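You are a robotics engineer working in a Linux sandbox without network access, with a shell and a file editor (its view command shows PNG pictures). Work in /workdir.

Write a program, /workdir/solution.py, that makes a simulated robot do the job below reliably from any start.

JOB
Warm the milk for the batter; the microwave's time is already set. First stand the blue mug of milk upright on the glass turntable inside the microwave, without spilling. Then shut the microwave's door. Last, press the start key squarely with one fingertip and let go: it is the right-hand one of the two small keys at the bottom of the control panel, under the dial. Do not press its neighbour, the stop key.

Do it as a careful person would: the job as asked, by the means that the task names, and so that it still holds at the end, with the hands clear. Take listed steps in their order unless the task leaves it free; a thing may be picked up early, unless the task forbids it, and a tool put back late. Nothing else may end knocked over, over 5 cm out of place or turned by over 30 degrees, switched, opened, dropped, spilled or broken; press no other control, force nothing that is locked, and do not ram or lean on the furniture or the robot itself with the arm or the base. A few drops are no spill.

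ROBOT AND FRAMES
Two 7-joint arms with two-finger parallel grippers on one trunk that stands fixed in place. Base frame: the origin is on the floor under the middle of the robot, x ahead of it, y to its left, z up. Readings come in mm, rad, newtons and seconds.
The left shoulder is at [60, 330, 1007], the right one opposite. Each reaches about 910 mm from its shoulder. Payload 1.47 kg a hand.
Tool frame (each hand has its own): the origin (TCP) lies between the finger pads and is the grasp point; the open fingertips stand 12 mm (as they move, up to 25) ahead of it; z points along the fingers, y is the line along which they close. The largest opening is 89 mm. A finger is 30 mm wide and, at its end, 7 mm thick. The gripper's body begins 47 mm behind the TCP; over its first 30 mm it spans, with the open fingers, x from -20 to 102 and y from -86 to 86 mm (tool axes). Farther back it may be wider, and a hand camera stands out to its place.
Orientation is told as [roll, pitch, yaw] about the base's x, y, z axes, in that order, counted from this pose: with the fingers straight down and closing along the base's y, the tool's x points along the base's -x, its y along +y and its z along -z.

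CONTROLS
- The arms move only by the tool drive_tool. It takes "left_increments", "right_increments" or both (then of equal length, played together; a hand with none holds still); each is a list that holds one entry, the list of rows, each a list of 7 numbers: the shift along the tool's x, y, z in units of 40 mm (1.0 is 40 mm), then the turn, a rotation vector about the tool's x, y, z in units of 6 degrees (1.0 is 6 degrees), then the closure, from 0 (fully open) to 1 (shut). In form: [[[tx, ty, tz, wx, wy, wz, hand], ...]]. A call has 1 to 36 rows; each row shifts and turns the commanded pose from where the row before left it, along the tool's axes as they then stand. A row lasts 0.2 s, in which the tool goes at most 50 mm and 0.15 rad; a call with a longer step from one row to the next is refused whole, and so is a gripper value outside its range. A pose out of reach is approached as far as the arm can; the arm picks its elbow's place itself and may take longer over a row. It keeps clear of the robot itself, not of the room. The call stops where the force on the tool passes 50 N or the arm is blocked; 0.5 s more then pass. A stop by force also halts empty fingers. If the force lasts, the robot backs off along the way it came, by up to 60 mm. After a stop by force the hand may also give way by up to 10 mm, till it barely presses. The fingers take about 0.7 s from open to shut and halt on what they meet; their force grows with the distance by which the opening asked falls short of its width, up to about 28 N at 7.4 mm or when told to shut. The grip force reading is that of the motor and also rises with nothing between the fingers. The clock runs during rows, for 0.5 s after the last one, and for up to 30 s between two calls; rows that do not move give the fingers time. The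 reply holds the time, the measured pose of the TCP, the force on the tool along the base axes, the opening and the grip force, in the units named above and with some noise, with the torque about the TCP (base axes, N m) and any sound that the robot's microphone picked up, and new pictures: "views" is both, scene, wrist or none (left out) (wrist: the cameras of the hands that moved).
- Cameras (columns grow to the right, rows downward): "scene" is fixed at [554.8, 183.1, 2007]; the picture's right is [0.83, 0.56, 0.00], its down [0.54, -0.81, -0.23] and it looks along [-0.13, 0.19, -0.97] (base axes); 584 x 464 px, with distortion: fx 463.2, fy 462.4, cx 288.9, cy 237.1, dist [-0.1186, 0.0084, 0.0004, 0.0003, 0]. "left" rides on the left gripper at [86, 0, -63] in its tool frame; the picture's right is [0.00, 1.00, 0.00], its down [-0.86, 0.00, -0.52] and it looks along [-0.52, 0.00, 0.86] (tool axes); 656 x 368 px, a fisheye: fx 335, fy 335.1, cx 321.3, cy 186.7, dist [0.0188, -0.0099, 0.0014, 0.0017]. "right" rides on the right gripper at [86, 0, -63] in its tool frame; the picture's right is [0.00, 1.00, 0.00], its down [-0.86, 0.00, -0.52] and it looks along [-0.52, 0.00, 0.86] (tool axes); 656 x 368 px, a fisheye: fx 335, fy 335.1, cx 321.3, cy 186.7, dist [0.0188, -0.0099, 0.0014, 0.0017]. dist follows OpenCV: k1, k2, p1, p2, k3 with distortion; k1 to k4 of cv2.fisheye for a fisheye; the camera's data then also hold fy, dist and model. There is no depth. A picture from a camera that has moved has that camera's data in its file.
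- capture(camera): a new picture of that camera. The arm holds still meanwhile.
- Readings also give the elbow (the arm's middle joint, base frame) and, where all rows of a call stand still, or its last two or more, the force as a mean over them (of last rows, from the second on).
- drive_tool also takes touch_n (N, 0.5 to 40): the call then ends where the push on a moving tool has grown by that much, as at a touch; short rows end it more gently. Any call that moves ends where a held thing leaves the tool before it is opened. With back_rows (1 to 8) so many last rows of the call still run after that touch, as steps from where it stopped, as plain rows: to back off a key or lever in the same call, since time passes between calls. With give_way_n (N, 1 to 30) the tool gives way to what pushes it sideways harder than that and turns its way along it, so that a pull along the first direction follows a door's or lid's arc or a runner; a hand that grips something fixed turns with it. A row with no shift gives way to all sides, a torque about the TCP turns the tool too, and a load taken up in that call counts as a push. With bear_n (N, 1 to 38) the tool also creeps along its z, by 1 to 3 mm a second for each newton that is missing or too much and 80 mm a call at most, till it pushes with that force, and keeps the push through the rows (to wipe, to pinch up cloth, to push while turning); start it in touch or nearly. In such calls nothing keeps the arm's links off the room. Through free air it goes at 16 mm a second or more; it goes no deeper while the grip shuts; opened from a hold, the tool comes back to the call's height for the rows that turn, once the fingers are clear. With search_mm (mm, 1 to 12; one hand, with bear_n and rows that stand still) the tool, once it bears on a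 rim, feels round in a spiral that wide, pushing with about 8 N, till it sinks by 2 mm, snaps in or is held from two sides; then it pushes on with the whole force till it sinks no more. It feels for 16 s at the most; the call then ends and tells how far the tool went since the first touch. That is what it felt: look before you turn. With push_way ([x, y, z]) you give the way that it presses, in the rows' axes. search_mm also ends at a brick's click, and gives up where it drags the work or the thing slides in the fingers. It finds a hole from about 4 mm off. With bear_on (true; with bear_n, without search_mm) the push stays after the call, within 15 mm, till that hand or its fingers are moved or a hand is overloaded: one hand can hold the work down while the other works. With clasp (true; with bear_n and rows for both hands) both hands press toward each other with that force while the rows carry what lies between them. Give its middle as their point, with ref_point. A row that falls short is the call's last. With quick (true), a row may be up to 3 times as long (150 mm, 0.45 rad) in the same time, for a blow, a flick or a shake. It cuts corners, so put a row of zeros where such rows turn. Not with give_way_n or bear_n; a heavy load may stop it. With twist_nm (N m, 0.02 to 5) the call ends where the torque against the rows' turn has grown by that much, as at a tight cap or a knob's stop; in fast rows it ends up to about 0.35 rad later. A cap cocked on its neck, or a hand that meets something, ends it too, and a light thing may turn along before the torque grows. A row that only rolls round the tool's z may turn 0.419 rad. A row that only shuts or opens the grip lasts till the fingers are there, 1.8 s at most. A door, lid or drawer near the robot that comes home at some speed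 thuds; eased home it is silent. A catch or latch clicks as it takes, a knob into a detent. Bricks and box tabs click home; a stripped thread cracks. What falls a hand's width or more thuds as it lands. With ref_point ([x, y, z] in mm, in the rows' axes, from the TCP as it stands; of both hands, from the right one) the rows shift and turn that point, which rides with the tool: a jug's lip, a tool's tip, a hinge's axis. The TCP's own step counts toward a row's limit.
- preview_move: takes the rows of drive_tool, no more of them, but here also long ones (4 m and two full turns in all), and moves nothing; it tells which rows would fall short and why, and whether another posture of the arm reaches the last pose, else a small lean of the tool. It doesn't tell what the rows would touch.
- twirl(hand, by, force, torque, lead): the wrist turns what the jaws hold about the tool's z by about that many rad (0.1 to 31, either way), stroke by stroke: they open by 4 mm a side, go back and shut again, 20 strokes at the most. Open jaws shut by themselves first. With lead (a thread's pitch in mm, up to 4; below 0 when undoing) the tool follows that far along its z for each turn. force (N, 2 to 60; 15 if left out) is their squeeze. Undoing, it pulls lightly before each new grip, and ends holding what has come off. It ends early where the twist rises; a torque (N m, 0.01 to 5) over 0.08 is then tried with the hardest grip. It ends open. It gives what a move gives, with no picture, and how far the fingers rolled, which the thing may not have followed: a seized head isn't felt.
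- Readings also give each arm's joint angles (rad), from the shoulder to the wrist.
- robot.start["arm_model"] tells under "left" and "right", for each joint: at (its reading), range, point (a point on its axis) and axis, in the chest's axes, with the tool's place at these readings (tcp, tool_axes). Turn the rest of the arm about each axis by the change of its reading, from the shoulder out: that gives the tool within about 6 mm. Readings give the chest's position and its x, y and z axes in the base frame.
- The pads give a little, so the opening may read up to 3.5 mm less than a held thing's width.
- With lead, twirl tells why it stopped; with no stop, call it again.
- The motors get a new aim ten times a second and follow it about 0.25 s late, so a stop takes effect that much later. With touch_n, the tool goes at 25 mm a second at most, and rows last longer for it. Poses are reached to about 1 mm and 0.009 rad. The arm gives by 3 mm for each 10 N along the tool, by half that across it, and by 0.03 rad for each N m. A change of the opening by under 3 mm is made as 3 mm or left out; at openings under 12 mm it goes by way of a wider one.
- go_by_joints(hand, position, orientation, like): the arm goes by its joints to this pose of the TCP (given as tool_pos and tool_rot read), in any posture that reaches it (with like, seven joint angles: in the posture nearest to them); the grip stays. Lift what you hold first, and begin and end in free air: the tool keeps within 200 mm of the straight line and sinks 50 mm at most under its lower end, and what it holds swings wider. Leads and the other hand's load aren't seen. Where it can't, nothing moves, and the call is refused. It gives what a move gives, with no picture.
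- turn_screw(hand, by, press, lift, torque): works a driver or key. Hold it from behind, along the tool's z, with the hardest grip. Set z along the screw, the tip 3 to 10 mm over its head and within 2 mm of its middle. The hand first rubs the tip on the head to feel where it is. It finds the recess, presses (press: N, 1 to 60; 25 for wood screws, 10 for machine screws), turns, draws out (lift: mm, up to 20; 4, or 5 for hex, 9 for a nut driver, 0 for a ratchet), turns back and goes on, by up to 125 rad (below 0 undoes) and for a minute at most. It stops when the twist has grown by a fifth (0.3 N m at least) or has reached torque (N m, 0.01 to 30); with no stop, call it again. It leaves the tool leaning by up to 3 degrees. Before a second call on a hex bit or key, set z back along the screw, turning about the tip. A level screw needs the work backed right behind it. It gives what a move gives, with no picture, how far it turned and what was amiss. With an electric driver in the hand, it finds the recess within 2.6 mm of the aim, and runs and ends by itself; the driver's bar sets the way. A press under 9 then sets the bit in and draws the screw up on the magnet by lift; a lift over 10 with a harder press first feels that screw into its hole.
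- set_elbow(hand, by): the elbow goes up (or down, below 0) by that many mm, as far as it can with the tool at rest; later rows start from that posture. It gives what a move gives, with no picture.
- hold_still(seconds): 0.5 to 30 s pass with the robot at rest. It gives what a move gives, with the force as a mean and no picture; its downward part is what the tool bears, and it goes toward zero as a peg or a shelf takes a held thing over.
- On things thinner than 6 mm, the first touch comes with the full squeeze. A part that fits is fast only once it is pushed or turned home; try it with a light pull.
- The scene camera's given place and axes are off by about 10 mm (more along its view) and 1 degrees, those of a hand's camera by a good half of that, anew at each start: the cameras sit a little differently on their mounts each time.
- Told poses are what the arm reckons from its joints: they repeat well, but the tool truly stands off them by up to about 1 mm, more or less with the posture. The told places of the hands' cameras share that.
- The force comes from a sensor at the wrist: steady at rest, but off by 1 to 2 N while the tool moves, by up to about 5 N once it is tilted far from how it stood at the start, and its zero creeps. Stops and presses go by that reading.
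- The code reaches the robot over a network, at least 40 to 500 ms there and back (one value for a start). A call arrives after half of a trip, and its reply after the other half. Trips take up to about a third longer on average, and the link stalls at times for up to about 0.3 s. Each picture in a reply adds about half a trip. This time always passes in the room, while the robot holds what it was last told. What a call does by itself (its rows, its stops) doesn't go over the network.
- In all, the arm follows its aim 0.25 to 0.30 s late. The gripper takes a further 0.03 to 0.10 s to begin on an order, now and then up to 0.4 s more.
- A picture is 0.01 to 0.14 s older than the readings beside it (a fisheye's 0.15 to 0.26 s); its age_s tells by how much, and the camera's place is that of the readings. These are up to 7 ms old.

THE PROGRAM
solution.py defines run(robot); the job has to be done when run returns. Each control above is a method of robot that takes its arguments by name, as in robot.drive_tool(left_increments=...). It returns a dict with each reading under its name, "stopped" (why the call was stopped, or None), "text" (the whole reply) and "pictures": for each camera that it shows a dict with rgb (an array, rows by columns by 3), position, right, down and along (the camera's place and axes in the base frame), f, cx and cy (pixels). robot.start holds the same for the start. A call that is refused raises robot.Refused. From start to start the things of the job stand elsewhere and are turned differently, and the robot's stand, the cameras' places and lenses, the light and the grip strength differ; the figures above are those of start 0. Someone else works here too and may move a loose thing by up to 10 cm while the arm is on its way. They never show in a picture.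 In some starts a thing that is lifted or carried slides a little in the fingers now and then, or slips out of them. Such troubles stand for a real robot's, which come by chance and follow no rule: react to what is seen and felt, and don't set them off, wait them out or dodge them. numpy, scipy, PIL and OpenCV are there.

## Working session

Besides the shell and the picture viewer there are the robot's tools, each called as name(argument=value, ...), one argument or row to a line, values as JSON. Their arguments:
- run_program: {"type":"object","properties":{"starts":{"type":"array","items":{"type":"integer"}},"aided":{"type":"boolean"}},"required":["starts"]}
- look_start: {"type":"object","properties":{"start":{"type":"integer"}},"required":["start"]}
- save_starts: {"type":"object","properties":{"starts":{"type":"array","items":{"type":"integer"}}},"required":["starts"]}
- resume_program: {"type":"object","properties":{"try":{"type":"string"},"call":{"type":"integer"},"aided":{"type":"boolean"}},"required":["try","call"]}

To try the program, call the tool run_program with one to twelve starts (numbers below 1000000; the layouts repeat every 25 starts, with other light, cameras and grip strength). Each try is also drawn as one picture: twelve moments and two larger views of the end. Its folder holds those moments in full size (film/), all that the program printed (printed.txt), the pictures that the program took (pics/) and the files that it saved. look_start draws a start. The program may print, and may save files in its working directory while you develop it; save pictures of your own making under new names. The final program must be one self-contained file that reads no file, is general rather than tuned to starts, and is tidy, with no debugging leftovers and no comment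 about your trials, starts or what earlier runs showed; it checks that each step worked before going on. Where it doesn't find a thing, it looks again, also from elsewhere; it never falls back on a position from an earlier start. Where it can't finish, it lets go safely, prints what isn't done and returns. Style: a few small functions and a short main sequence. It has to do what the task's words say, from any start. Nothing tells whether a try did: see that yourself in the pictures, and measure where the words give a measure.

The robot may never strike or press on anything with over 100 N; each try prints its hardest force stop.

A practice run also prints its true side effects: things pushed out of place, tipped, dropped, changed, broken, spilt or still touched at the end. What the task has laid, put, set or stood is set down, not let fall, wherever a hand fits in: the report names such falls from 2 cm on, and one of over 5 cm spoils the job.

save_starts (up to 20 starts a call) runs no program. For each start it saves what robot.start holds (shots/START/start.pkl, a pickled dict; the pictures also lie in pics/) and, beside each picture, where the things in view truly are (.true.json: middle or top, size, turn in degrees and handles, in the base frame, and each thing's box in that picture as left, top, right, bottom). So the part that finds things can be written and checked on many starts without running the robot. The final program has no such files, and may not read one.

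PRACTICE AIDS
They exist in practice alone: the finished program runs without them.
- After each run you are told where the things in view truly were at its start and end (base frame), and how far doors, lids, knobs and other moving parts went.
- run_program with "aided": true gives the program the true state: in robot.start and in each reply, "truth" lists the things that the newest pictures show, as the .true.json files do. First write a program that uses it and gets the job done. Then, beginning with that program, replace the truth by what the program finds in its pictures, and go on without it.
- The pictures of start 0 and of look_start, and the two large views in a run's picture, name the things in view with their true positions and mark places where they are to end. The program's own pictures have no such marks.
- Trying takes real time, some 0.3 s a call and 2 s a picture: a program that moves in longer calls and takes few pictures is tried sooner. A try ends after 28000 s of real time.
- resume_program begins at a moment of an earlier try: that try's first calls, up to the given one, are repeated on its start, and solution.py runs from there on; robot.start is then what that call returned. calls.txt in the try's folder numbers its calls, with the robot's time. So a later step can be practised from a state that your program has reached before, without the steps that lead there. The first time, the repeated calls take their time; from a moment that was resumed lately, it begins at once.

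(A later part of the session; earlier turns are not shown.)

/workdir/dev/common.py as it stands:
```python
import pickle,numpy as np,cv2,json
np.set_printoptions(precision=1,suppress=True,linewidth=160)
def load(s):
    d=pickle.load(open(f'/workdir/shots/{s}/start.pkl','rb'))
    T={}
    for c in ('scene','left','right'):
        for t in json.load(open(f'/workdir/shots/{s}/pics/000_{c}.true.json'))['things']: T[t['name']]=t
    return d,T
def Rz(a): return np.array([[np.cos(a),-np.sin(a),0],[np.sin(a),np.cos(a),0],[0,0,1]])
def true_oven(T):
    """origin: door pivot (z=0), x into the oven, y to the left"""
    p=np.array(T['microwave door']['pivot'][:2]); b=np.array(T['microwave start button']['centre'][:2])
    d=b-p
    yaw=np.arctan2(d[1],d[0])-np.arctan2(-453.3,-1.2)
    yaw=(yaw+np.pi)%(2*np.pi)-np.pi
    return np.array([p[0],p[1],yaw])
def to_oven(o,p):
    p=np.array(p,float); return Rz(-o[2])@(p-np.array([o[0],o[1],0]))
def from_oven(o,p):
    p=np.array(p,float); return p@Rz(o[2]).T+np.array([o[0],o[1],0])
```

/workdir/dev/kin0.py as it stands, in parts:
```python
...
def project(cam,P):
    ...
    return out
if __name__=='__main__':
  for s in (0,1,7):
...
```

View /workdir/dev/z.png

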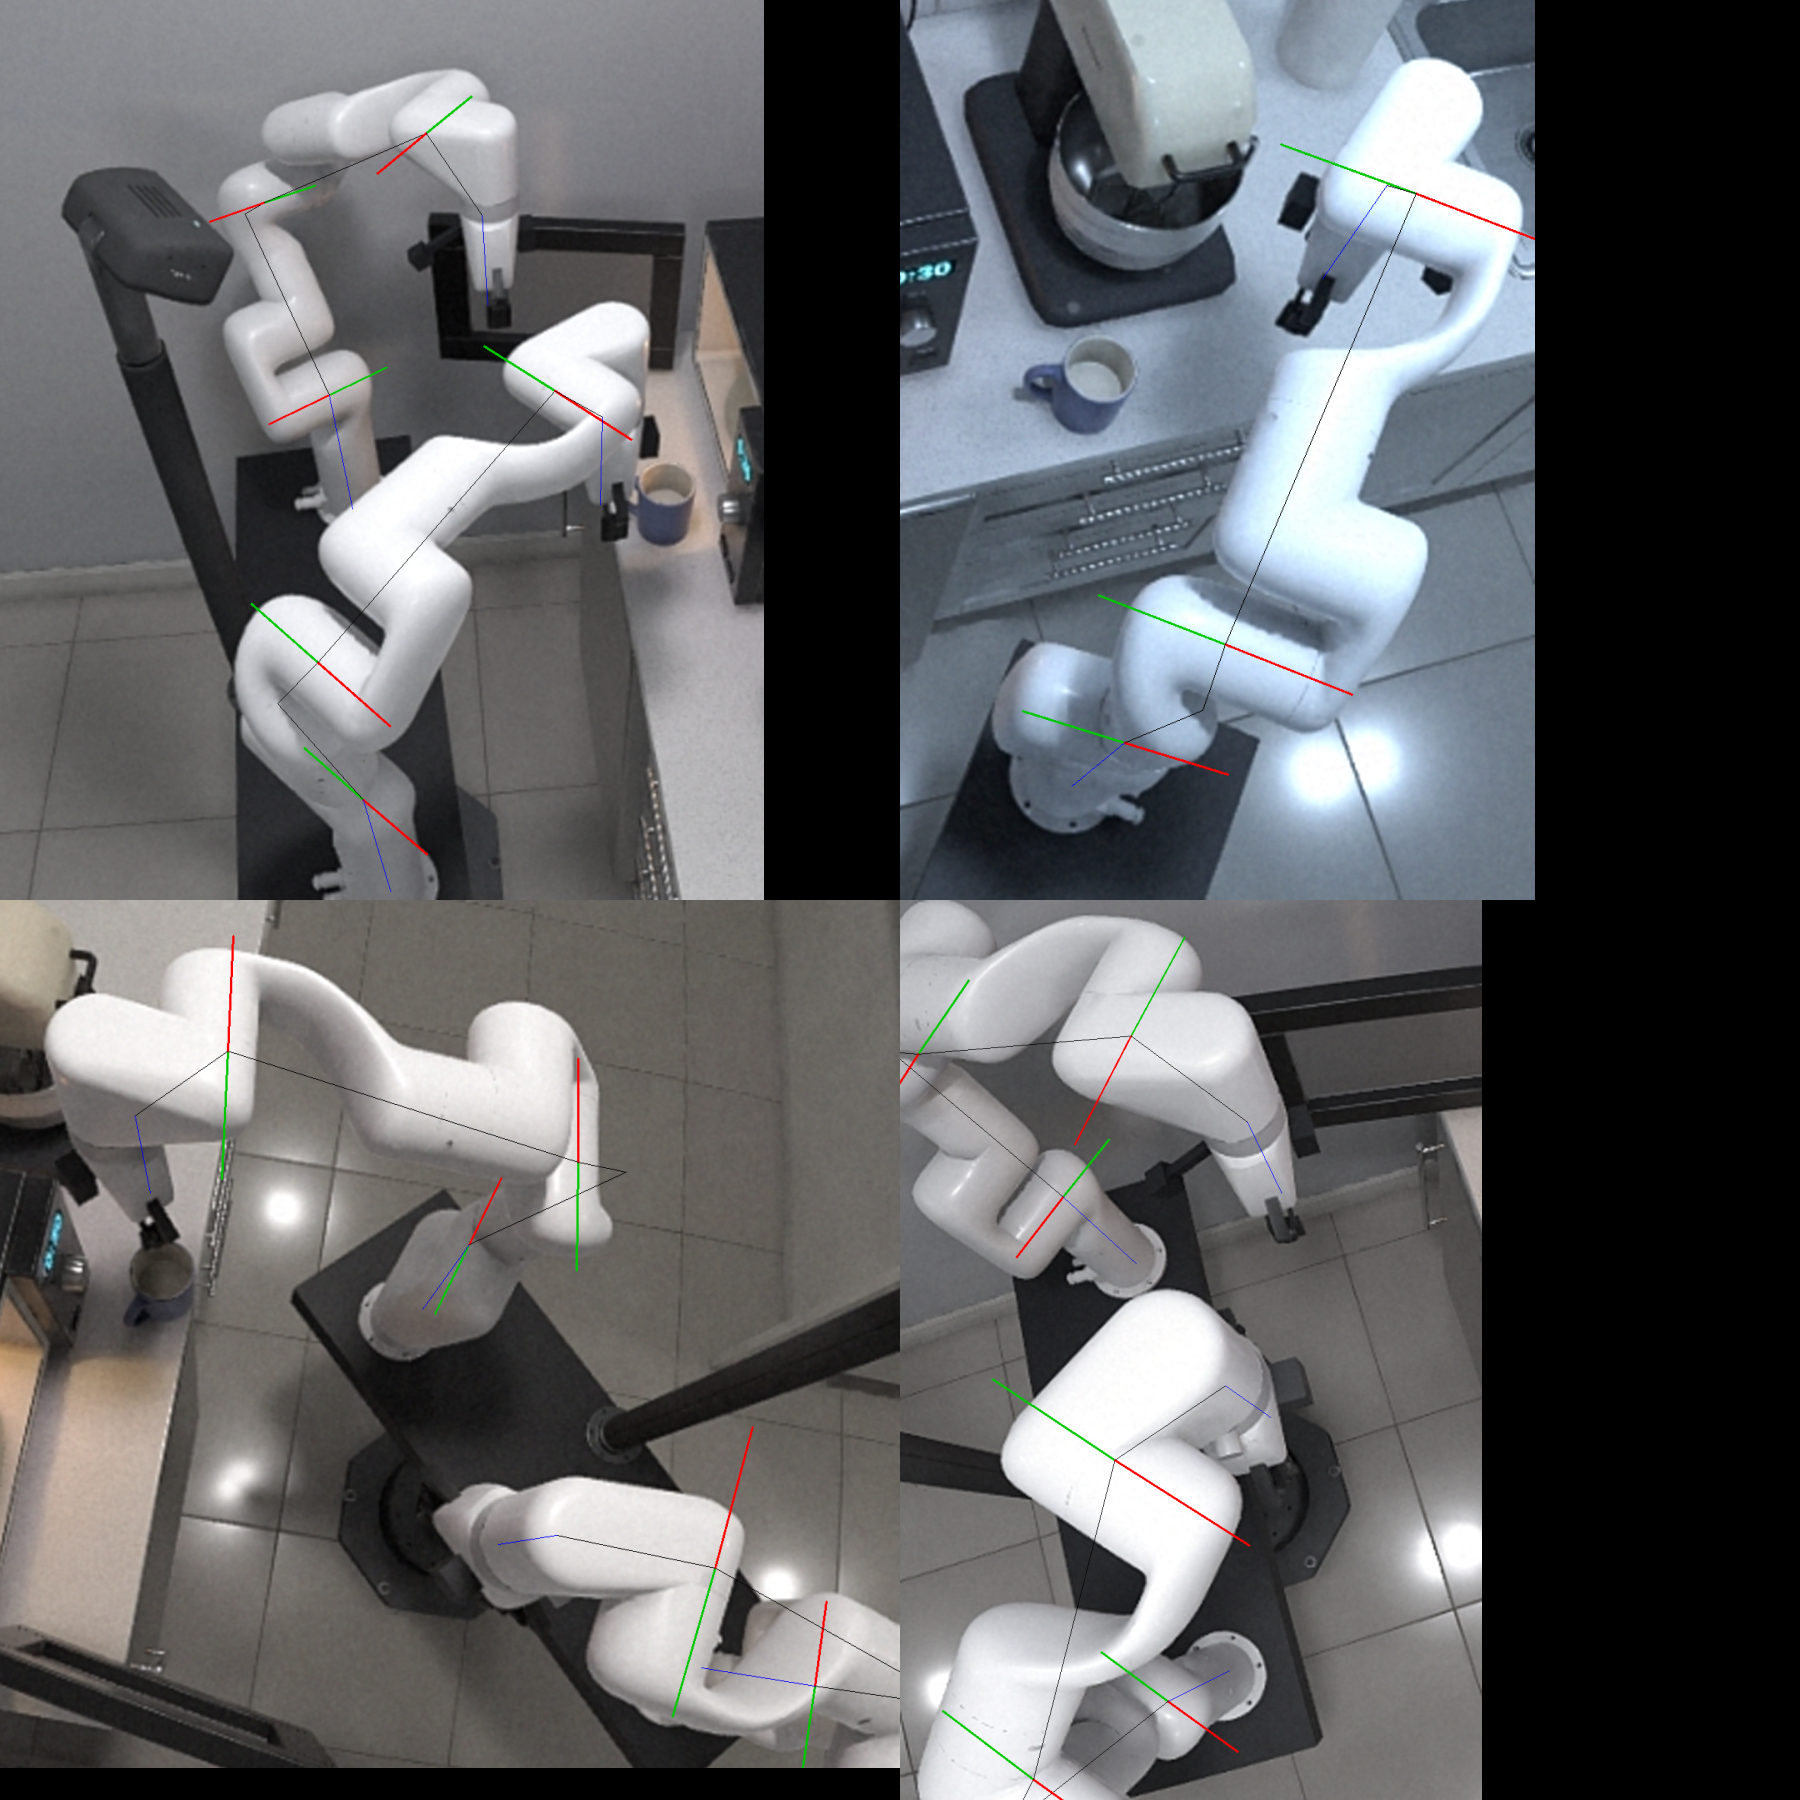

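```bash
cd /workdir/dev; cat > base0.py <<'E'
import numpy as np, pickle, time
from scipy.spatial.transform import Rotation as Rot
np.set_printoptions(precision=3,suppress=True,linewidth=160)
def Rz(a): return np.array([[np.cos(a),-np.sin(a),0],[np.sin(a),np.cos(a),0],[0,0,1]])
def Ry(a): return np.array([[np.cos(a),0,np.sin(a)],[0,1,0],[-np.sin(a),0,np.cos(a)]])
R0=np.diag([-1.,1,-1])
LO=np.array([-3.05,-2.02,-3.05,-.05,-3.05,-1.65,-3.05]);HI=np.array([3.05,2.05,3.05,3.15,3.05,3.1,3.05])
def frames(h,q):
    s=-1 if h=='left' else 1
    p=np.array([60,-330*s,1007.]);R=np.eye(3);out=[]
    off=[(0,0,0),(0,0,0),(0,0,293),(52.5,0,0),(-77.5,0,342.5),(0,0,0),(-76,0,97)]
    for i in range(7):
        p=p+R@off[i]; R=R@(Rz(s*q[i]) if i%2==0 else Ry(q[i])); out.append((R,p))
    out.append((R@Rz(np.pi),p+R[:,2]*149.8))
    return out
def jac(h,q):
    F=frames(h,q); s=-1 if h=='left' else 1
    J=np.zeros((6,7))
    for i in range(7):
        a=F[i][0][:,2]*s if i%2==0 else F[i][0][:,1]
        J[:3,i]=np.cross(a,F[7][1]-F[i][1])/300; J[3:,i]=a
    return F,J
def ik(h,p,R,q,rest=None):
    q=np.array(q,float)
    for it in range(200):
        F,J=jac(h,q)
        e=np.r_[(p-F[7][1])/300,Rot.from_matrix(R@F[7][0].T).as_rotvec()]
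        Ji=J.T@np.linalg.inv(J@J.T+1e-3*np.eye(6))
        d=Ji@e
        if rest is not None and it<150: d+=.2*(np.eye(7)-Ji@J)@(rest-q)
        q=np.clip(q+d*min(1,.3/np.abs(d).max()),LO,HI)
    return q,np.linalg.norm(e)
def facing(yaw,pitch):
    return Rz(np.radians(yaw))@Ry(np.radians(pitch))@np.array([[0,0,1.],[0,-1,0],[1,0,0]])
class Rig:
    def __init__(s,robot):
        s.r=robot; s.last=robot.start; s.log=[]; s.cl={'left':0,'right':0}
        T={t['name']:t for t in robot.start.get('truth',[])}; s.T=T
    def oven(s):
        T=s.T
        p=np.array(T['microwave door']['pivot'][:2]); b=np.array(T['microwave start button']['centre'][:2]); d=b-p
        s.o=np.r_[p,0]; s.Ro=Rz(np.arctan2(d[1],d[0])-np.arctan2(-453.4,-1.2))
    def W(s,p,R): return s.o+s.Ro@np.array(p,float), s.Ro@R
    def pose(s,h):
        return np.array(s.last[h+'_tool_pos']),Rot.from_euler('xyz',s.last[h+'_tool_rot']).as_matrix()@R0
    def q(s,h): return np.array(s.last[h+'_joint angles'])
    def note(s,tag,h,r):
        s.last=r; s.log.append((tag,h,r))
        print(tag,'t',r['t'],r[h+'_tool_pos'],'q',r[h+'_joint angles'],'F',r[h+'_contact_force'],'gap',r[h+'_finger_gap'],r['stopped'] or '')
    def jump(s,h,p,R,rest=(0,-.3,0,2,0,0,0),q=None):
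        if q is None:
            q,e=ik(h,p,R,rest,np.array(rest,float)); print('ik',q,round(e,4))
        r=s.r.go_by_joints(hand=h,position=list(map(float,p)),orientation=list(map(float,Rot.from_matrix(R@R0.T).as_euler('xyz'))),like=list(map(float,q)))
        s.note('jump',h,r); return r
    def move(s,h,p,R,step=25,cl=None,n=None,**kw):
        if cl is not None: s.cl[h]=cl
        p0,Ra=s.pose(h); w=Rot.from_matrix(Ra.T@R).as_rotvec()
        n=n or int(min(36,max(1,np.ceil(np.linalg.norm(p-p0)/step),np.ceil(np.linalg.norm(w)/.1))))
        rows=[]
        for i in range(n):
            Ri=Ra@Rot.from_rotvec(w*i/n).as_matrix()
            rows.append([*map(float,Ri.T@(p-p0)/n/40),*map(float,np.degrees(w)/n/6),float(s.cl[h])])
        r=s.r.drive_tool(**{h+'_increments':[rows]},**kw)
        s.note('move',h,r); p1,R1=s.pose(h); print('    err',(p1-p).round(1),Rot.from_matrix(R1.T@R).as_rotvec()); return r
    def snap(s,c):
        r=s.r.capture(camera=c); s.log.append(('snap',c,r)); return r
    def save(s): pickle.dump((s.r.start,s.log),open('log.pkl','wb'))
E
cat base0.py > ../solution.py; cat >> ../solution.py <<'E'
def run(robot):
    g=Rig(robot); g.oven(); h='right'
    try:
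        r=g.jump(h,*g.W([-330,-450,1230],facing(10,10))); print(r['text']); print(r.keys())
        print(g.snap(h)['text']); g.snap('scene')
        g.move(h,*g.W([-330,-450,1230],facing(10,10)))
        g.move(h,*g.W([-330,-450,1230],facing(10,10)),n=10)
        r=g.move(h,*g.W([-300,-250,1130],facing(10,0))); g.snap(h); print(r['text'])
        g.move(h,*g.W([-200,-250,1030],facing(15,0))); g.snap(h); g.snap('scene')
        g.move(h,*g.W([-30,-220,1030],facing(15,0))); g.snap(h); g.snap('scene')
        g.move(h,*g.W([-200,-250,1030],facing(15,0)))
        g.move(h,*g.W([-150,-430,1030],facing(0,0))); g.snap(h)
        g.move(h,*g.W([-150,-430,1130],facing(0,0))); g.snap(h)
        g.move(h,*g.W([-200,-700,1030],facing(0,15))); g.snap(h)
        g.move(h,*g.W([-220,-650,1200],facing(30,20))); g.snap(h)
        r=robot.set_elbow(hand=h,by=-100); g.note('elbow',h,r); print(r['text'])
        g.move(h,*g.W([-220,-650,1200],facing(30,20)),n=10)
        g.move(h,*g.W([-220,-550,1200],facing(30,20)))
        g.move(h,*g.W([-220,-650,1200],facing(30,20)))
        g.move(h,*g.W([-200,-300,1300],facing(70,20))); g.snap(h)
        g.move(h,*g.W([-200,-300,1300],facing(70,20)),cl=1,n=6); g.snap(h)
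        print(robot.preview_move(right_increments=[[[0,0,5,0,0,0,0],[0,0,5,0,0,0,0],[0,0,5,0,0,0,0]]]))
    finally: g.save()
E
```

```text
(no output)
```

run_program(
  starts=[23],
  aided=true,
)

```text
start 23: the program ran to its end; ended at 47 s after 31 calls; force stops 0; side effects: none; picture: runs/004_start23/film.png
truly, at the start (base frame, mm): mug middle [648.0, -394.0, 957.0], turned -5.0 degrees; microwave plate top [906.0, 152.0, 962.0], turned -90.0 degrees; microwave door middle [525.0, 367.0, 1061.0], turned to 100.0 degrees (shut 0.0, open 100.0); microwave start button middle [709.0, -105.0, 959.0], slid to -0.0 (shut 0.0, open 2.0); microwave stop button middle [709.0, -61.0, 959.0], slid to -0.0 (shut 0.0, open 2.0); microwave time dial middle [700.0, -83.0, 1067.0], turned to 30.0 degrees (shut 0.0, open 330.0)
truly, at the end (base frame, mm): mug middle [648.0, -394.0, 957.0], turned -5.0 degrees; microwave plate top [906.0, 152.0, 962.0], turned -90.0 degrees; microwave door middle [525.0, 367.0, 1061.0], turned to 100.0 degrees (shut 0.0, open 100.0); microwave start button middle [709.0, -105.0, 959.0], slid to -0.0 (shut 0.0, open 2.0); microwave stop button middle [709.0, -61.0, 959.0], slid to -0.0 (shut 0.0, open 2.0); microwave time dial middle [700.0, -83.0, 1067.0], turned to 30.0 degrees (shut 0.0, open 330.0)
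truly, parts that move: microwave door turns from 0 (shut) to 100 (open) degrees: 100 at the start, 100 to 100 on the way, 100 at the end; microwave start button slides from 0 (shut) to 2 (open) mm: -0 at the start, -0 to -0 on the way, -0 at the end; microwave stop button slides from 0 (shut) to 2 (open) mm: -0 at the start, -0 to -0 on the way, -0 at the end; microwave time dial turns from 0 (shut) to 330 (open) degrees: 30 at the start, 30 to 30 on the way, 30 at the end; microwave turntable turns from 0 (shut) to 90 (open) degrees: 0 at the start, 0 to 0 on the way, 0 at the end; stand mixer beater turns from 0 (shut) to 180 (open) degrees: -0 at the start, -0 to -0 on the way, -0 at the end; top kitchen unit drawer slides from 0 (shut) to 475 (open) mm: 0 at the start, 0 to 0 on the way, 0 at the end; stand mixer head turns from 0 (shut) to 50 (open) degrees: -0 at the start, -0 to -0 on the way, -0 at the end
2.932, -0.508, 2.393]
right_elbow: [-10.9, -478.1, 1254.9]
right hand out of reach, approached as far as the arm can: row 1
chest position: [-0.1, -0.0, 1007.0]
chest axes: [[1.0, 0.0, 0.0], [0.0, 1.0, 0.0], [0.0, 0.0, 1.0]]
move t 36.4 [489.9, -301.2, 1199.1] q [0.775, -0.618, -0.836, 2.07, -2.639, -0.541, 2.1] F [0.7, 0.2, 0.4] gap 88.7 
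    err [ 0.   0.4 -0.9] [-0.003 -0.     0.003]
move t 38.1 [490.5, -201.7, 1199.9] q [0.62, -0.522, -0.506, 2.135, -2.517, -0.407, 2.197] F [1.0, -0.2, 0.1] gap 88.7 
    err [ 0.5 -0.1 -0.1] [-0.001 -0.     0.002]
move t 39.7 [489.2, -301.7, 1199.8] q [0.749, -0.607, -0.833, 2.075, -2.592, -0.552, 2.053] F [0.7, 0.3, 0.1] gap 88.7 
    err [-0.7 -0.1 -0.2] [-0.003 -0.001  0.002]
move t 43.5 [512.3, 47.6, 1301.8] q [0.956, 0.499, -1.122, 1.026, -1.564, -1.325, 1.977] F [0.7, 0.1, 0.3] gap 88.7 
    err [ 1.8 -0.8  1.8] [ 0.008  0.002 -0.002]
move t 45.9 [511.3, 48.3, 1300.0] q [0.962, 0.494, -1.117, 1.044, -1.562, -1.325, 1.96] F [1.0, 0.4, 0.5] gap 0.0 
    err [ 0.8 -0.1  0. ] [ 0.001 -0.     0.001]
{'stopped': None, 'text': 'right hand would fall short: row 1, 2, 3 (row 1: the arm is stretched; short by 106.0 mm and 0.0 rad; no clear posture reaches the last pose from here)', 'right hand would fall short': 'row 1, 2, 3 (row 1: the arm is stretched; short by 106.0 mm and 0.0 rad; no clear posture reaches the last pose from here)', 'truth': [{'name': 'mug', 'centre': [648.0, -394.0, 957.0], 'size': [116.0, 78.0, 95.0], 'yaw': -5.0, 'tilt': 0, 'foot_top_z': [910.0, 1005.0], 'handles': [[702.0, -398.0, 965.0]]}, {'name': 'microwave plate', 'top': [906.0, 152.0, 962.0], 'size': [218.0, 218.0], 'yaw': -90.0}, {'name': 'microwave door', 'centre': [525.0, 367.0, 1061.0], 'handles': [[376.0, 446.0, 1061.0]], 'moves': 'turns', 'axis': [0.0, 0.0, -1.0], 'pivot': [711.0, 348.0, 1055.0], 'now': 100.0, 'shut_open': [0.0, 100.0]}, {'name': 'microwave start button', 'centre': [709.0, -105.0, 959.0], 'handles': [[707.0, -105.0, 959.0]], 'moves': 'slides', 'axis': [1.0, 0.0, 0.0], 'now': -0.0, 'shut_open': [0.0, 2.0]}, {'name': 'microwave stop button', 'centre': [709.0, -61.0, 959.0],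 'handles': [[707.0, -61.0, 959.0]], 'moves': 'slides', 'axis': [1.0, 0.0, 0.0], 'now': -0.0, 'shut_open': [0.0, 2.0]}, {'name': 'microwave time dial', 'centre': [700.0, -83.0, 1067.0], 'handles': [[697.0, -83.0, 1067.0]], 'moves': 'turns', 'axis': [1.0, 0.0, 0.0], 'pivot': [711.0, -83.0, 1067.0], 'now': 30.0, 'shut_open': [0.0, 330.0]}], 'pictures': {}}
```

```bash
cd /workdir; ls runs/004_start23 runs/004_start23/pics; grep -v '^left_\|^chest\|^right_wrist\|^right_finger\|^right_contact\|^right_tool\|^right_joint\|^t:' runs/004_start23/printed.txt | cut -c1-330 | head -60; head -5 runs/004_start23/calls.txt | cut -c1-200
```

```text
runs/004_start23:
calls.txt
film
film.png
log.pkl
pics
printed.txt
solution.py

runs/004_start23/pics:
000_left.json
000_left.png
000_right.json
000_right.png
000_scene.json
000_scene.png
003_right.json
003_right.png
004_scene.json
004_scene.png
009_right.json
009_right.png
011_right.json
011_right.png
012_scene.json
012_scene.png
014_right.json
014_right.png
015_scene.json
015_scene.png
018_right.json
018_right.png
021_right.json
021_right.png
024_right.json
024_right.png
026_right.json
026_right.png
034_right.json
034_right.png
036_right.json
036_right.png
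ik [-0.004 -1.165  0.618  2.73   0.095  0.126  0.474] 0.0
jump t 5.4 [379.7, -101.7, 1229.5] q [0.48, -0.969, 0.201, 2.625, -1.175, 0.412, 1.396] F [0.8, 0.6, 0.0] gap 88.7 
right_elbow: [-133.2, -419.0, 1214.9]
dict_keys(['stopped', 'text', 't', 'left_tool_pos', 'left_tool_rot', 'left_contact_force', 'left_wrist_torque', 'left_finger_gap', 'left_finger_force', 'left_joint angles', 'left_elbow', 'right_tool_pos', 'right_tool_rot', 'right_contact_force', 'right_wrist_torque', 'right_finger_gap', 'right_finger_force', 'right_joint angles'
taken
move t 7.1 [381.0, -101.4, 1230.1] q [0.476, -0.965, 0.201, 2.62, -1.176, 0.408, 1.396] F [0.4, 0.8, 0.2] gap 88.7 
    err [0.8 0.  0.1] [0.    0.002 0.001]
move t 9.9 [380.0, -101.5, 1230.1] q [0.48, -0.967, 0.202, 2.621, -1.175, 0.412, 1.395] F [0.6, 0.9, 0.3] gap 88.7 
    err [-0.2 -0.1  0.1] [0.    0.002 0.001]
move t 12.7 [410.6, 99.1, 1131.4] q [-0.129, -0.353, 1.215, 2.251, -1.728, 0.848, 2.304] F [0.3, 0.4, 0.1] gap 88.7 
    err [0.  0.6 1.4] [ 0.005 -0.004 -0.002]
right_elbow: [-17.0, -270.0, 1287.8]
right joints allow a turn about the tool's z of: [0.698, -5.236]
move t 15.1 [510.8, 99.7, 1029.8] q [-0.126, 0.384, 1.176, 2.239, -2.389, 1.246, 2.381] F [0.4, 1.4, 0.3] gap 88.7 
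    err [ 0.2  1.3 -0.2] [-0.004 -0.    -0.   ]
move t 18.1 [680.5, 127.4, 1030.5] q [0.031, 0.787, 0.929, 1.667, -2.634, 1.016, 2.183] F [0.2, 1.1, 0.2] gap 88.7 
    err [-0.1 -0.7  0.5] [-0.002 -0.    -0.   ]
move t 21.3 [510.8, 97.9, 1029.3] q [-0.138, 0.382, 1.185, 2.244, -2.391, 1.244, 2.382] F [0.7, 1.0, 0.5] gap 88.7 
    err [ 0.2 -0.5 -0.7] [-0.004 -0.    -0.   ]
move t 23.7 [559.9, -81.9, 1030.6] q [-0.442, -0.061, 1.129, 2.438, -2.29, 1.002, 2.658] F [0.5, 1.6, -0.4] gap 88.7 
    err [-0.3 -0.2  0.6] [ 0.001  0.    -0.   ]
move t 25.7 [559.8, -81.6, 1130.8] q [-0.41, -0.375, 0.955, 2.309, -2.147, 0.593, 2.578] F [0.5, 0.9, 0.1] gap 88.7 
    err [-0.4  0.1  0.8] [ 0.002 -0.002 -0.   ]
move t 29.2 [509.8, -351.2, 1029.8] q [0.328, -0.553, -0.421, 2.655, -3.06, 0.305, 2.845] F [0.3, 0.5, -0.2] gap 88.7 
    err [ 0.   0.4 -0.2] [0.001 0.004 0.   ]
move t 32.0 [489.2, -302.0, 1200.0] q [0.813, -0.648, -0.824, 2.059, -2.754, -0.522, 2.218] F [1.0, 0.5, 0.4] gap 88.7 
    err [-0.7 -0.4  0. ] [ 0.005 -0.    -0.   ]
elbow t 33.6 [488.9, -302.0, 1200.2] q [0.885, -0.695, -0.817, 2.047, -2.932, -0.508, 2.393] F [0.5, 0.5, 0.6] gap 88.7 
right_elbow: [-10.9, -478.1, 1254.9]
right hand out of reach, approached as far as the arm can: row 1
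move t 36.4 [489.9, -301.2, 1199.1] q [0.775, -0.618, -0.836, 2.07, -2.639, -0.541, 2.1] F [0.7, 0.2, 0.4] gap 88.7 
    err [ 0.   0.4 -0.9] [-0.003 -0.     0.003]
move t 38.1 [490.5, -201.7, 1199.9] q [0.62, -0.522, -0.506, 2.135, -2.517, -0.407, 2.197] F [1.0, -0.2, 0.1] gap 88.7 
    err [ 0.5 -0.1 -0.1] [-0.001 -0.     0.002]
move t 39.7 [489.2, -301.7, 1199.8] q [0.749, -0.607, -0.833, 2.075, -2.592, -0.552, 2.053] F [0.7, 0.3, 0.1] gap 88.7 
    err [-0.7 -0.1 -0.2] [-0.003 -0.001  0.002]
move t 43.5 [512.3, 47.6, 1301.8] q [0.956, 0.499, -1.122, 1.026, -1.564, -1.325, 1.977] F [0.7, 0.1, 0.3] gap 88.7 
    err [ 1.8 -0.8  1.8] [ 0.008  0.002 -0.002]
move t 45.9 [511.3, 48.3, 1300.0] q [0.962, 0.494, -1.117, 1.044, -1.562, -1.325, 1.96] F [1.0, 0.4, 0.5] gap 0.0 
    err [ 0.8 -0.1  0. ] [ 0.001 -0.     0.001]
{'stopped': None, 'text': 'right hand would fall short: row 1, 2, 3 (row 1: the arm is stretched; short by 106.0 mm and 0.0 rad; no clear posture reaches the last pose from here)', 'right hand would fall short': 'row 1, 2, 3 (row 1: the arm is stretched; short by 106.0 mm and 0.0 rad; no clear posture reaches the last pose from 
1 5.4 s go_by_joints
2 5.7 s capture
3 6.0 s capture
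4 7.1 s drive_tool
5 9.9 s drive_tool
```

```bash
cd /workdir/dev; cat > mont.py <<'E'
import sys,cv2,numpy as np
out,cols,scale=sys.argv[1],int(sys.argv[2]),float(sys.argv[3])
ims=[]
for f in sys.argv[4:]:
    im=cv2.imread(f); im=cv2.resize(im,None,fx=scale,fy=scale,interpolation=cv2.INTER_AREA if scale<1 else cv2.INTER_CUBIC)
    cv2.putText(im,'/'.join(f.split('/')[-3:]).replace('/pics','')[:-4],(4,14),0,.45,(0,255,255),1); ims.append(im)
H=max(i.shape[0] for i in ims);W=max(i.shape[1] for i in ims)
ims=[np.pad(i,((0,H-i.shape[0]),(0,W-i.shape[1]),(0,0))) for i in ims]
while len(ims)%cols: ims.append(ims[0]*0)
cv2.imwrite(out,np.vstack([np.hstack(ims[i:i+cols]) for i in range(0,len(ims),cols)]))
E
P=../runs/004_start23/pics; python3 mont.py z.png 3 1 $P/0{03,09,11,14,18,21,24,26,34}_right.png
```

```text
(no output)
```

View /workdir/dev/z.png

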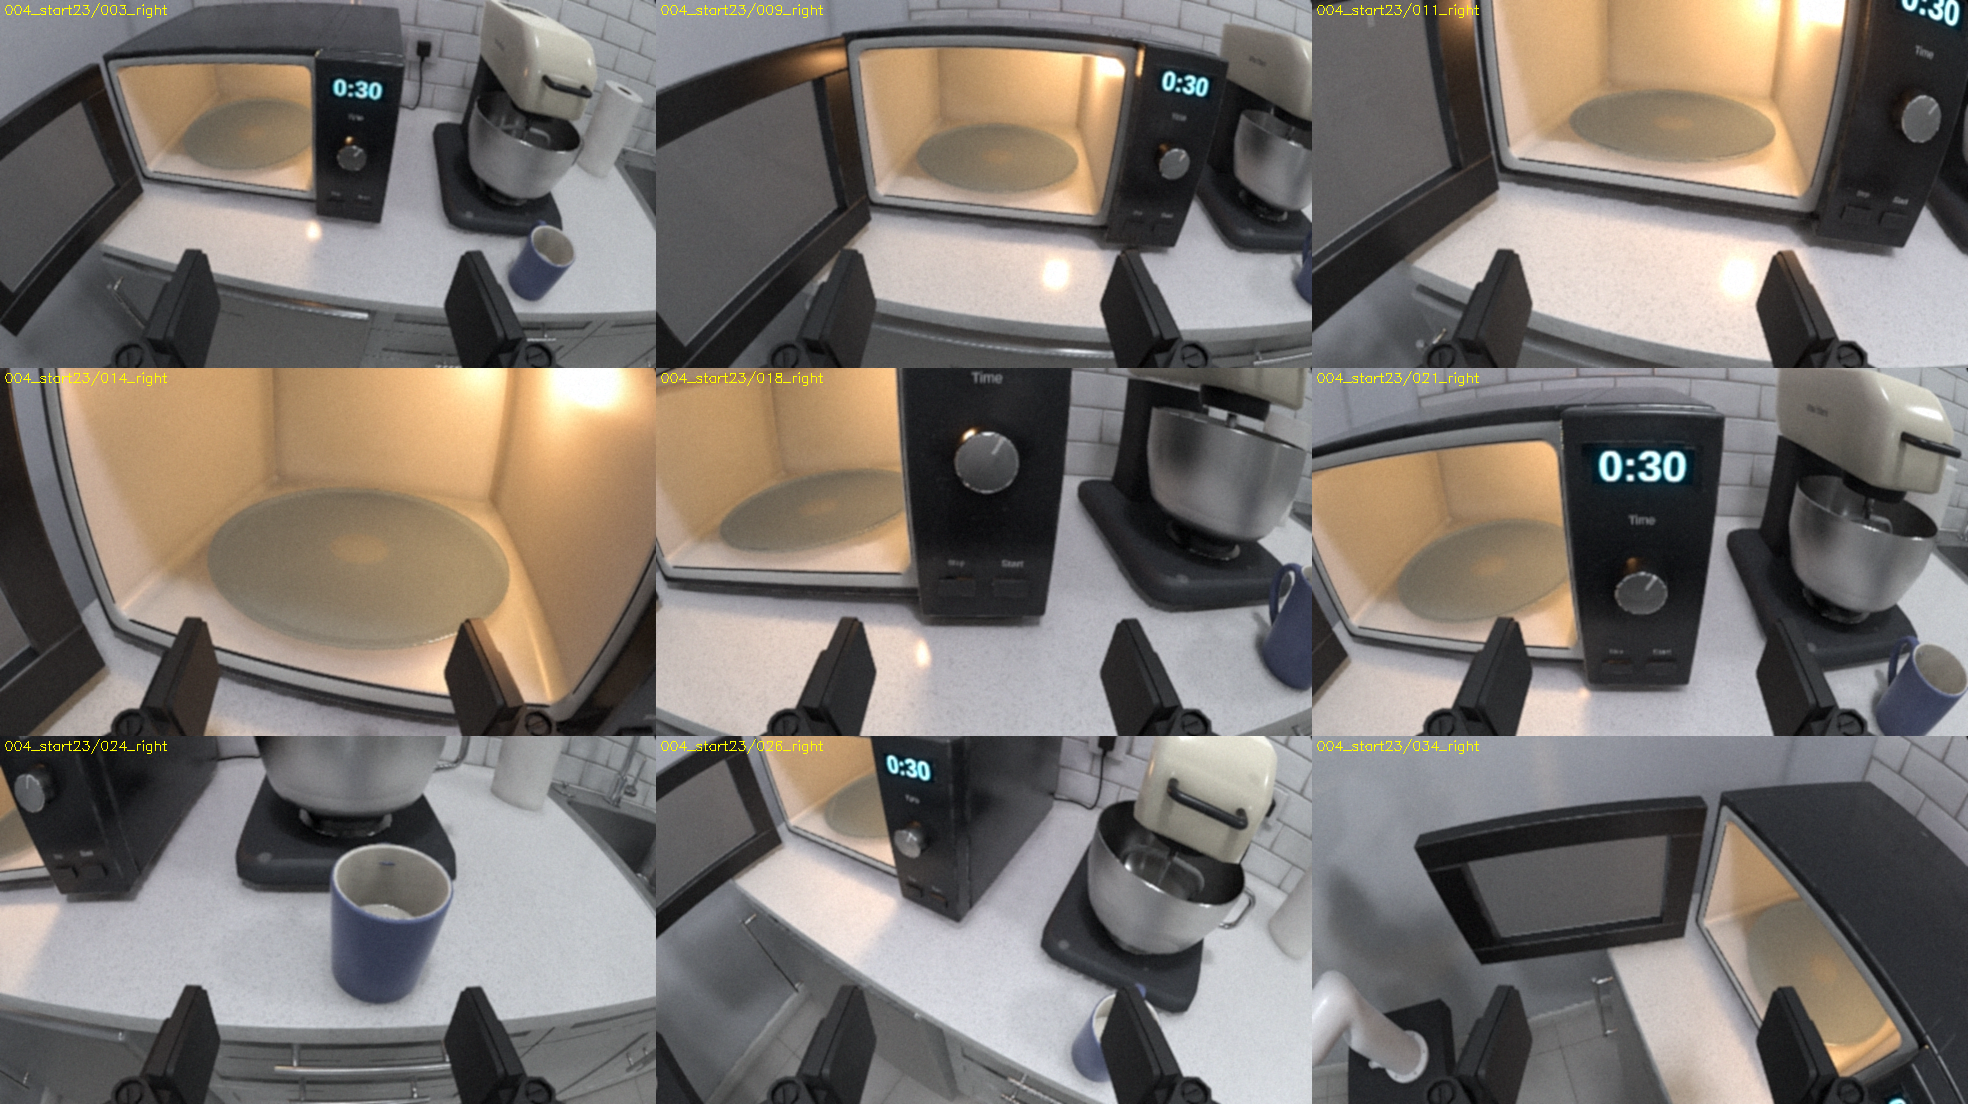

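```bash
cd /workdir/dev; cat > t3.py <<'E'
from kin0 import *
st,log=pickle.load(open('../runs/004_start23/log.pkl','rb'))
T={t['name']:t for t in st['truth']}; o=true_oven(T)
V=[r['pictures'][c] for tag,c,r in log if tag=='snap' and c=='right']
def rect(cam,o,fn,ur,vr,k,grid=50):
    us=np.arange(ur[0],ur[1],np.sign(ur[1]-ur[0])/k);vs=np.arange(vr[0],vr[1],np.sign(vr[1]-vr[0])/k)
    U,Vv=np.meshgrid(us,vs); uv=project(cam,from_oven(o,np.stack(fn(U,Vv),-1))).astype(np.float32)
    im=cv2.remap(np.ascontiguousarray(cam['rgb'][...,::-1]),uv[...,0],uv[...,1],cv2.INTER_CUBIC)
    im=(255*(im/255.)**.6).astype(np.uint8)
    for i,u in enumerate(us):
        if abs(u-round(u/grid)*grid)<.5/k: im[::4,i]=(0,0,255); cv2.putText(im,'%d'%round(u),(i+2,12),0,.4,(0,255,255))
    for i,v in enumerate(vs):
        if abs(v-round(v/grid)*grid)<.5/k: im[i,::4]=(0,0,255); cv2.putText(im,'%d'%round(v),(2,i-2),0,.4,(0,255,255))
    return im
if __name__=='__main__':
    a=rect(V[1],o,lambda u,v:(u*0+30,u,v),(30,-510),(1220,890),1.5)
    b=rect(V[5],o,lambda u,v:(u*0+1,u,v),(-350,-510),(1220,890),1.5)
    b2=rect(V[4],o,lambda u,v:(u*0+1,u,v),(-350,-510),(1220,890),1.5)
    c=rect(V[0],o,lambda u,v:(v,u,u*0+910),(150,-900),(380,-200),1.2)
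    top=np.hstack([a,b,b2]); W=max(top.shape[1],c.shape[1])
    cv2.imwrite('z.png',np.vstack([np.pad(x,((0,0),(0,W-x.shape[1]),(0,0))) for x in(top,c)]))
E
python3 t3.py
```

```text
(no output)
```

View /workdir/dev/z.png

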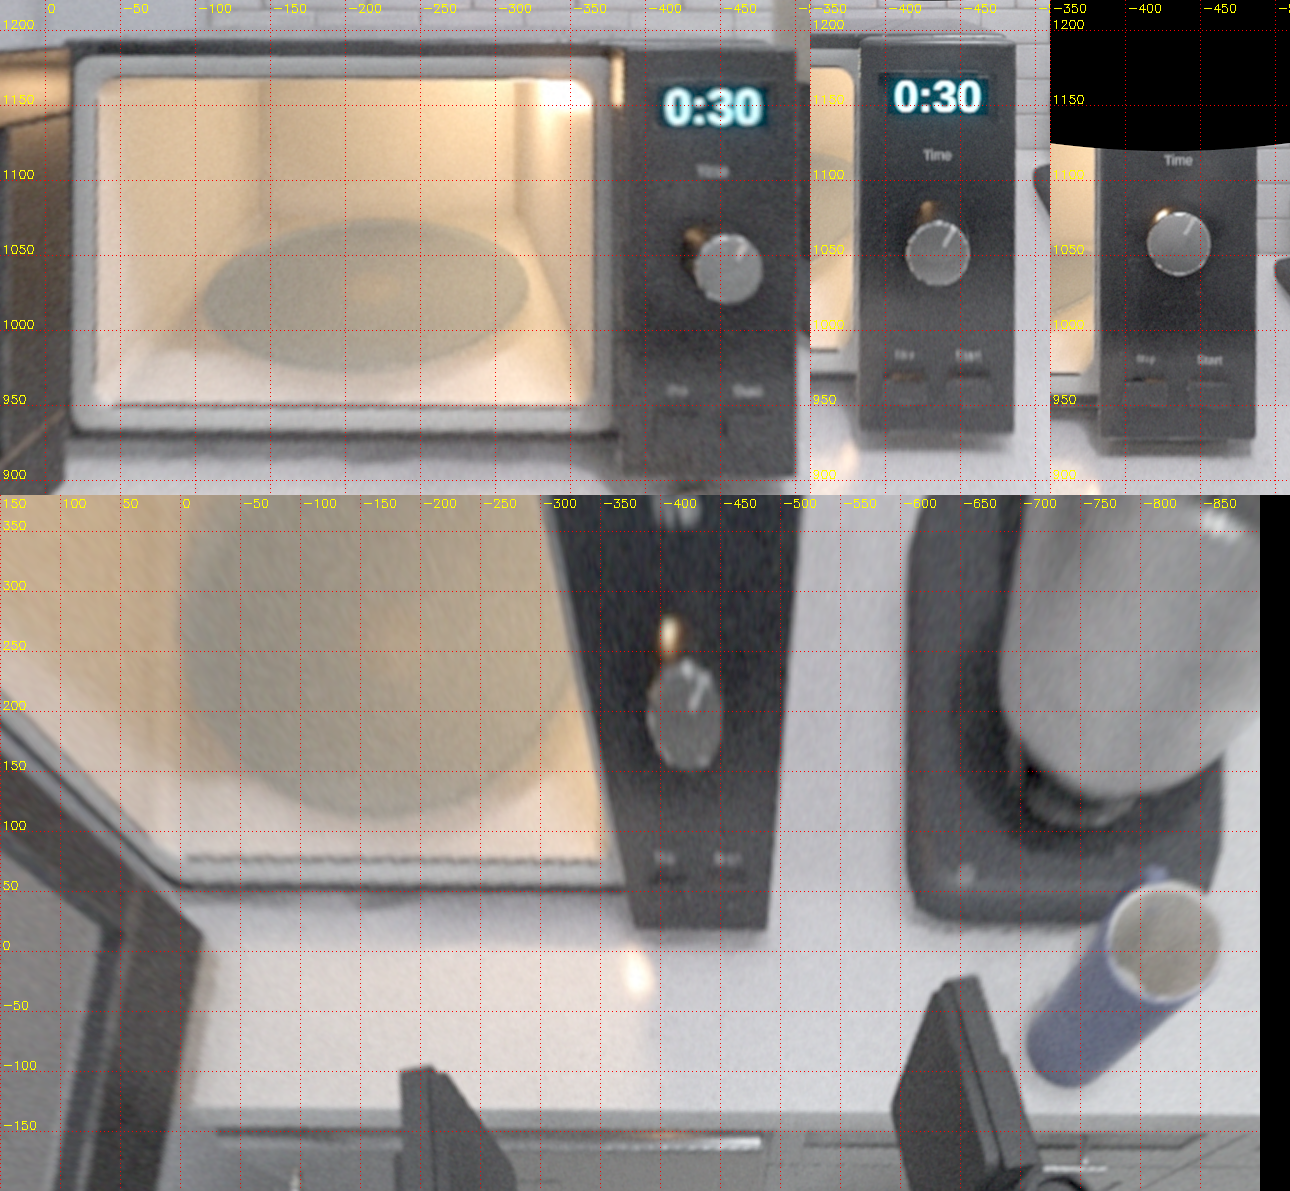

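```bash
cd /workdir/dev; cat > t4.py <<'E'
from base0 import *
import sys
st,log=pickle.load(open(sys.argv[1],'rb'))
prev=None
def pose(r,h): return np.array(r[h+'_tool_pos']),Rot.from_euler('xyz',r[h+'_tool_rot']).as_matrix()@R0
for tag,h,r in log:
    if tag=='snap': continue
    q=np.array(r[h+'_joint angles'])
    if prev is not None and tag=='move':
        p0,Ra=pose(prev,h);p1,Rb=pose(r,h); w=Rot.from_matrix(Ra.T@Rb).as_rotvec()
        x=np.array(prev[h+'_joint angles'])
        for s in np.linspace(0,1,60):
            for k in range(2):
                F,J=jac(h,x); R=Ra@Rot.from_rotvec(w*s).as_matrix()
                e=np.r_[(p0+(p1-p0)*s-F[7][1])/300,Rot.from_matrix(R@F[7][0].T).as_rotvec()]
                x=x+np.linalg.pinv(J)@e
        F,J=jac(h,q)
        print('q',q,'minnorm-q',x-q,'fkerr',np.round(F[7][1]-p1,1),'elb',np.round(F[3][1]))
    prev=r
E
python3 t4.py ../runs/004_start23/log.pkl
```

```text
q [ 0.476 -0.965  0.201  2.62  -1.176  0.408  1.396] minnorm-q [ 0.002  0.001 -0.001  0.    -0.     0.002 -0.001] fkerr [-0.1  0.   0.4] elb [-133. -418. 1216.]
q [ 0.48  -0.967  0.202  2.621 -1.175  0.412  1.395] minnorm-q [-0.    -0.001 -0.001  0.001  0.003 -0.    -0.003] fkerr [-0.1  0.6  0.3] elb [-133. -419. 1216.]
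q [-0.129 -0.353  1.215  2.251 -1.728  0.848  2.304] minnorm-q [-0.013 -0.014  0.005 -0.001  0.009 -0.015 -0.   ] fkerr [-0.3  0.5 -0. ] elb [ -17. -270. 1288.]
q [-0.126  0.384  1.176  2.239 -2.389  1.246  2.381] minnorm-q [-0.037  0.034  0.044  0.004 -0.019  0.023 -0.02 ] fkerr [ 0.2 -0.4 -0.2] elb [ 194. -298. 1271.]
q [ 0.031  0.787  0.929  1.667 -2.634  1.016  2.183] minnorm-q [-0.01   0.011  0.014  0.002 -0.008  0.008 -0.006] fkerr [-0.2  0.3  0.7] elb [ 288. -281. 1192.]
q [-0.138  0.382  1.185  2.244 -2.391  1.244  2.382] minnorm-q [ 0.024 -0.017 -0.029 -0.001  0.004 -0.011  0.016] fkerr [ 0.1 -0.1  0.2] elb [ 193. -299. 1272.]
q [-0.442 -0.061  1.129  2.438 -2.29   1.002  2.658] minnorm-q [-0.033 -0.006  0.03  -0.001  0.004 -0.009  0.002] fkerr [0.  0.4 0.5] elb [  84. -289. 1301.]
q [-0.41  -0.375  0.955  2.309 -2.147  0.593  2.578] minnorm-q [ 0.014  0.006 -0.012  0.001  0.004  0.005 -0.008] fkerr [-0.   0.6  0. ] elb [   5. -259. 1291.]
q [ 0.328 -0.553 -0.421  2.655 -3.06   0.305  2.845] minnorm-q [-0.416  0.039  0.465  0.004 -0.248  0.008  0.463] fkerr [-0.2 -0.  -0.5] elb [ -40. -387. 1281.]
q [ 0.813 -0.648 -0.824  2.059 -2.754 -0.522  2.218] minnorm-q [ 0.224 -0.148  0.057 -0.013 -0.615  0.013  0.608] fkerr [ 0.1 -0.   0.3] elb [ -14. -464. 1262.]
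q [ 0.775 -0.618 -0.836  2.07  -2.639 -0.541  2.1  ] minnorm-q [ 0.126 -0.076  0.008 -0.027 -0.295  0.032  0.286] fkerr [-0.2  0.2 -0.4] elb [ -14. -457. 1266.]
q [ 0.62  -0.522 -0.506  2.135 -2.517 -0.407  2.197] minnorm-q [ 0.032 -0.006 -0.01  -0.01  -0.062  0.008  0.062] fkerr [-0.2  0.2  0.1] elb [ -12. -412. 1284.]
q [ 0.749 -0.607 -0.833  2.075 -2.592 -0.552  2.053] minnorm-q [-0.012  0.007  0.002  0.003  0.022 -0.003 -0.02 ] fkerr [-0.3 -0.1 -0. ] elb [ -15. -452. 1268.]
q [ 0.956  0.499 -1.122  1.026 -1.564 -1.325  1.977] minnorm-q [-0.009 -0.012  0.029  0.003 -0.019  0.011 -0.001] fkerr [ 0.3  0.2 -0.3] elb [ 191. -226. 1253.]
q [ 0.962  0.494 -1.117  1.044 -1.562 -1.325  1.96 ] minnorm-q [-0.     0.001 -0.002 -0.001  0.001 -0.001  0.   ] fkerr [-0.2  0.3 -0.3] elb [ 190. -226. 1254.]
```

```bash
cd /workdir/dev; cat base0.py > ../solution.py; cat >> ../solution.py <<'E'
def run(robot):
    g=Rig(robot); g.oven(); h='right'
    rng=np.random.default_rng(0)
    def go(q):
        q=np.array(q,float); R,p=frames(h,q)[7]; t0=g.last['t']; q0=g.q(h)
        try:
            r=robot.go_by_joints(hand=h,position=list(map(float,p)),orientation=list(map(float,Rot.from_matrix(R@R0.T).as_euler('xyz'))),like=list(map(float,q)))
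            g.last=r; g.log.append(('jump',h,r))
            extra=[l for l in r['text'].split('\n') if not l.startswith(('left_','right_','chest','t:','right joints allow'))]
            print('want',q,'d',g.q(h)-q,'dt %.1f'%(r['t']-t0),'step %.2f'%np.abs(q-q0).max(),extra,r['stopped'] or '')
        except robot.Refused as e: print('want',q,'refused',e)
    try:
        go([0,-.3,0,1.6,0,1.2,-1])
        go([0,-.3,0,1.6,0,.2,0])
        go([0,-.6,0,2.2,0,-.1,0])
        go([0,-.9,0,2.5,0,-.1,0])
        go([0,-1.1,0,2.7,0,-.1,0])
        go([0,-1.2,0,2.9,0,-.1,0])
        go([-.5,-.6,0,2.2,1,-.5,0])
        go([-.5,-.6,0,2.2,2,-.5,-1])
        go([-.5,-.6,0,2.2,2.8,-.5,-2.8])
        go([-.5,-.6,0,2.2,2.8,-.5,2.8])
        go([-.5,-.3,0,1.8,0,0.01,0])
        go([-.5,0.01,0,1.5,0,0.01,0])
        go([0.5,0.01,-1,1.5,0,0.01,0])
        go([0.5,0.01,-1,1.5,1,0.01,-1])
        go([-1.5,0.8,1,1.5,0,-1.4,0])
        go([-1.5,1.3,1.5,2,0,-1.2,0])
        go([-1.5,1.3,1.5,2.5,0,-.5,0])
        go([-1.5,0,0,.3,0,0,0])
        go([0,-.3,0,1.6,0,1.2,0])
        for i in range(14):
            go(np.array([-.5,-.2,0,1.6,0,.3,0])+rng.uniform(-1,1,7)*[.8,.5,1,.6,2,1.2,2])
    finally: g.save()
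E
```

```text
(no output)
```

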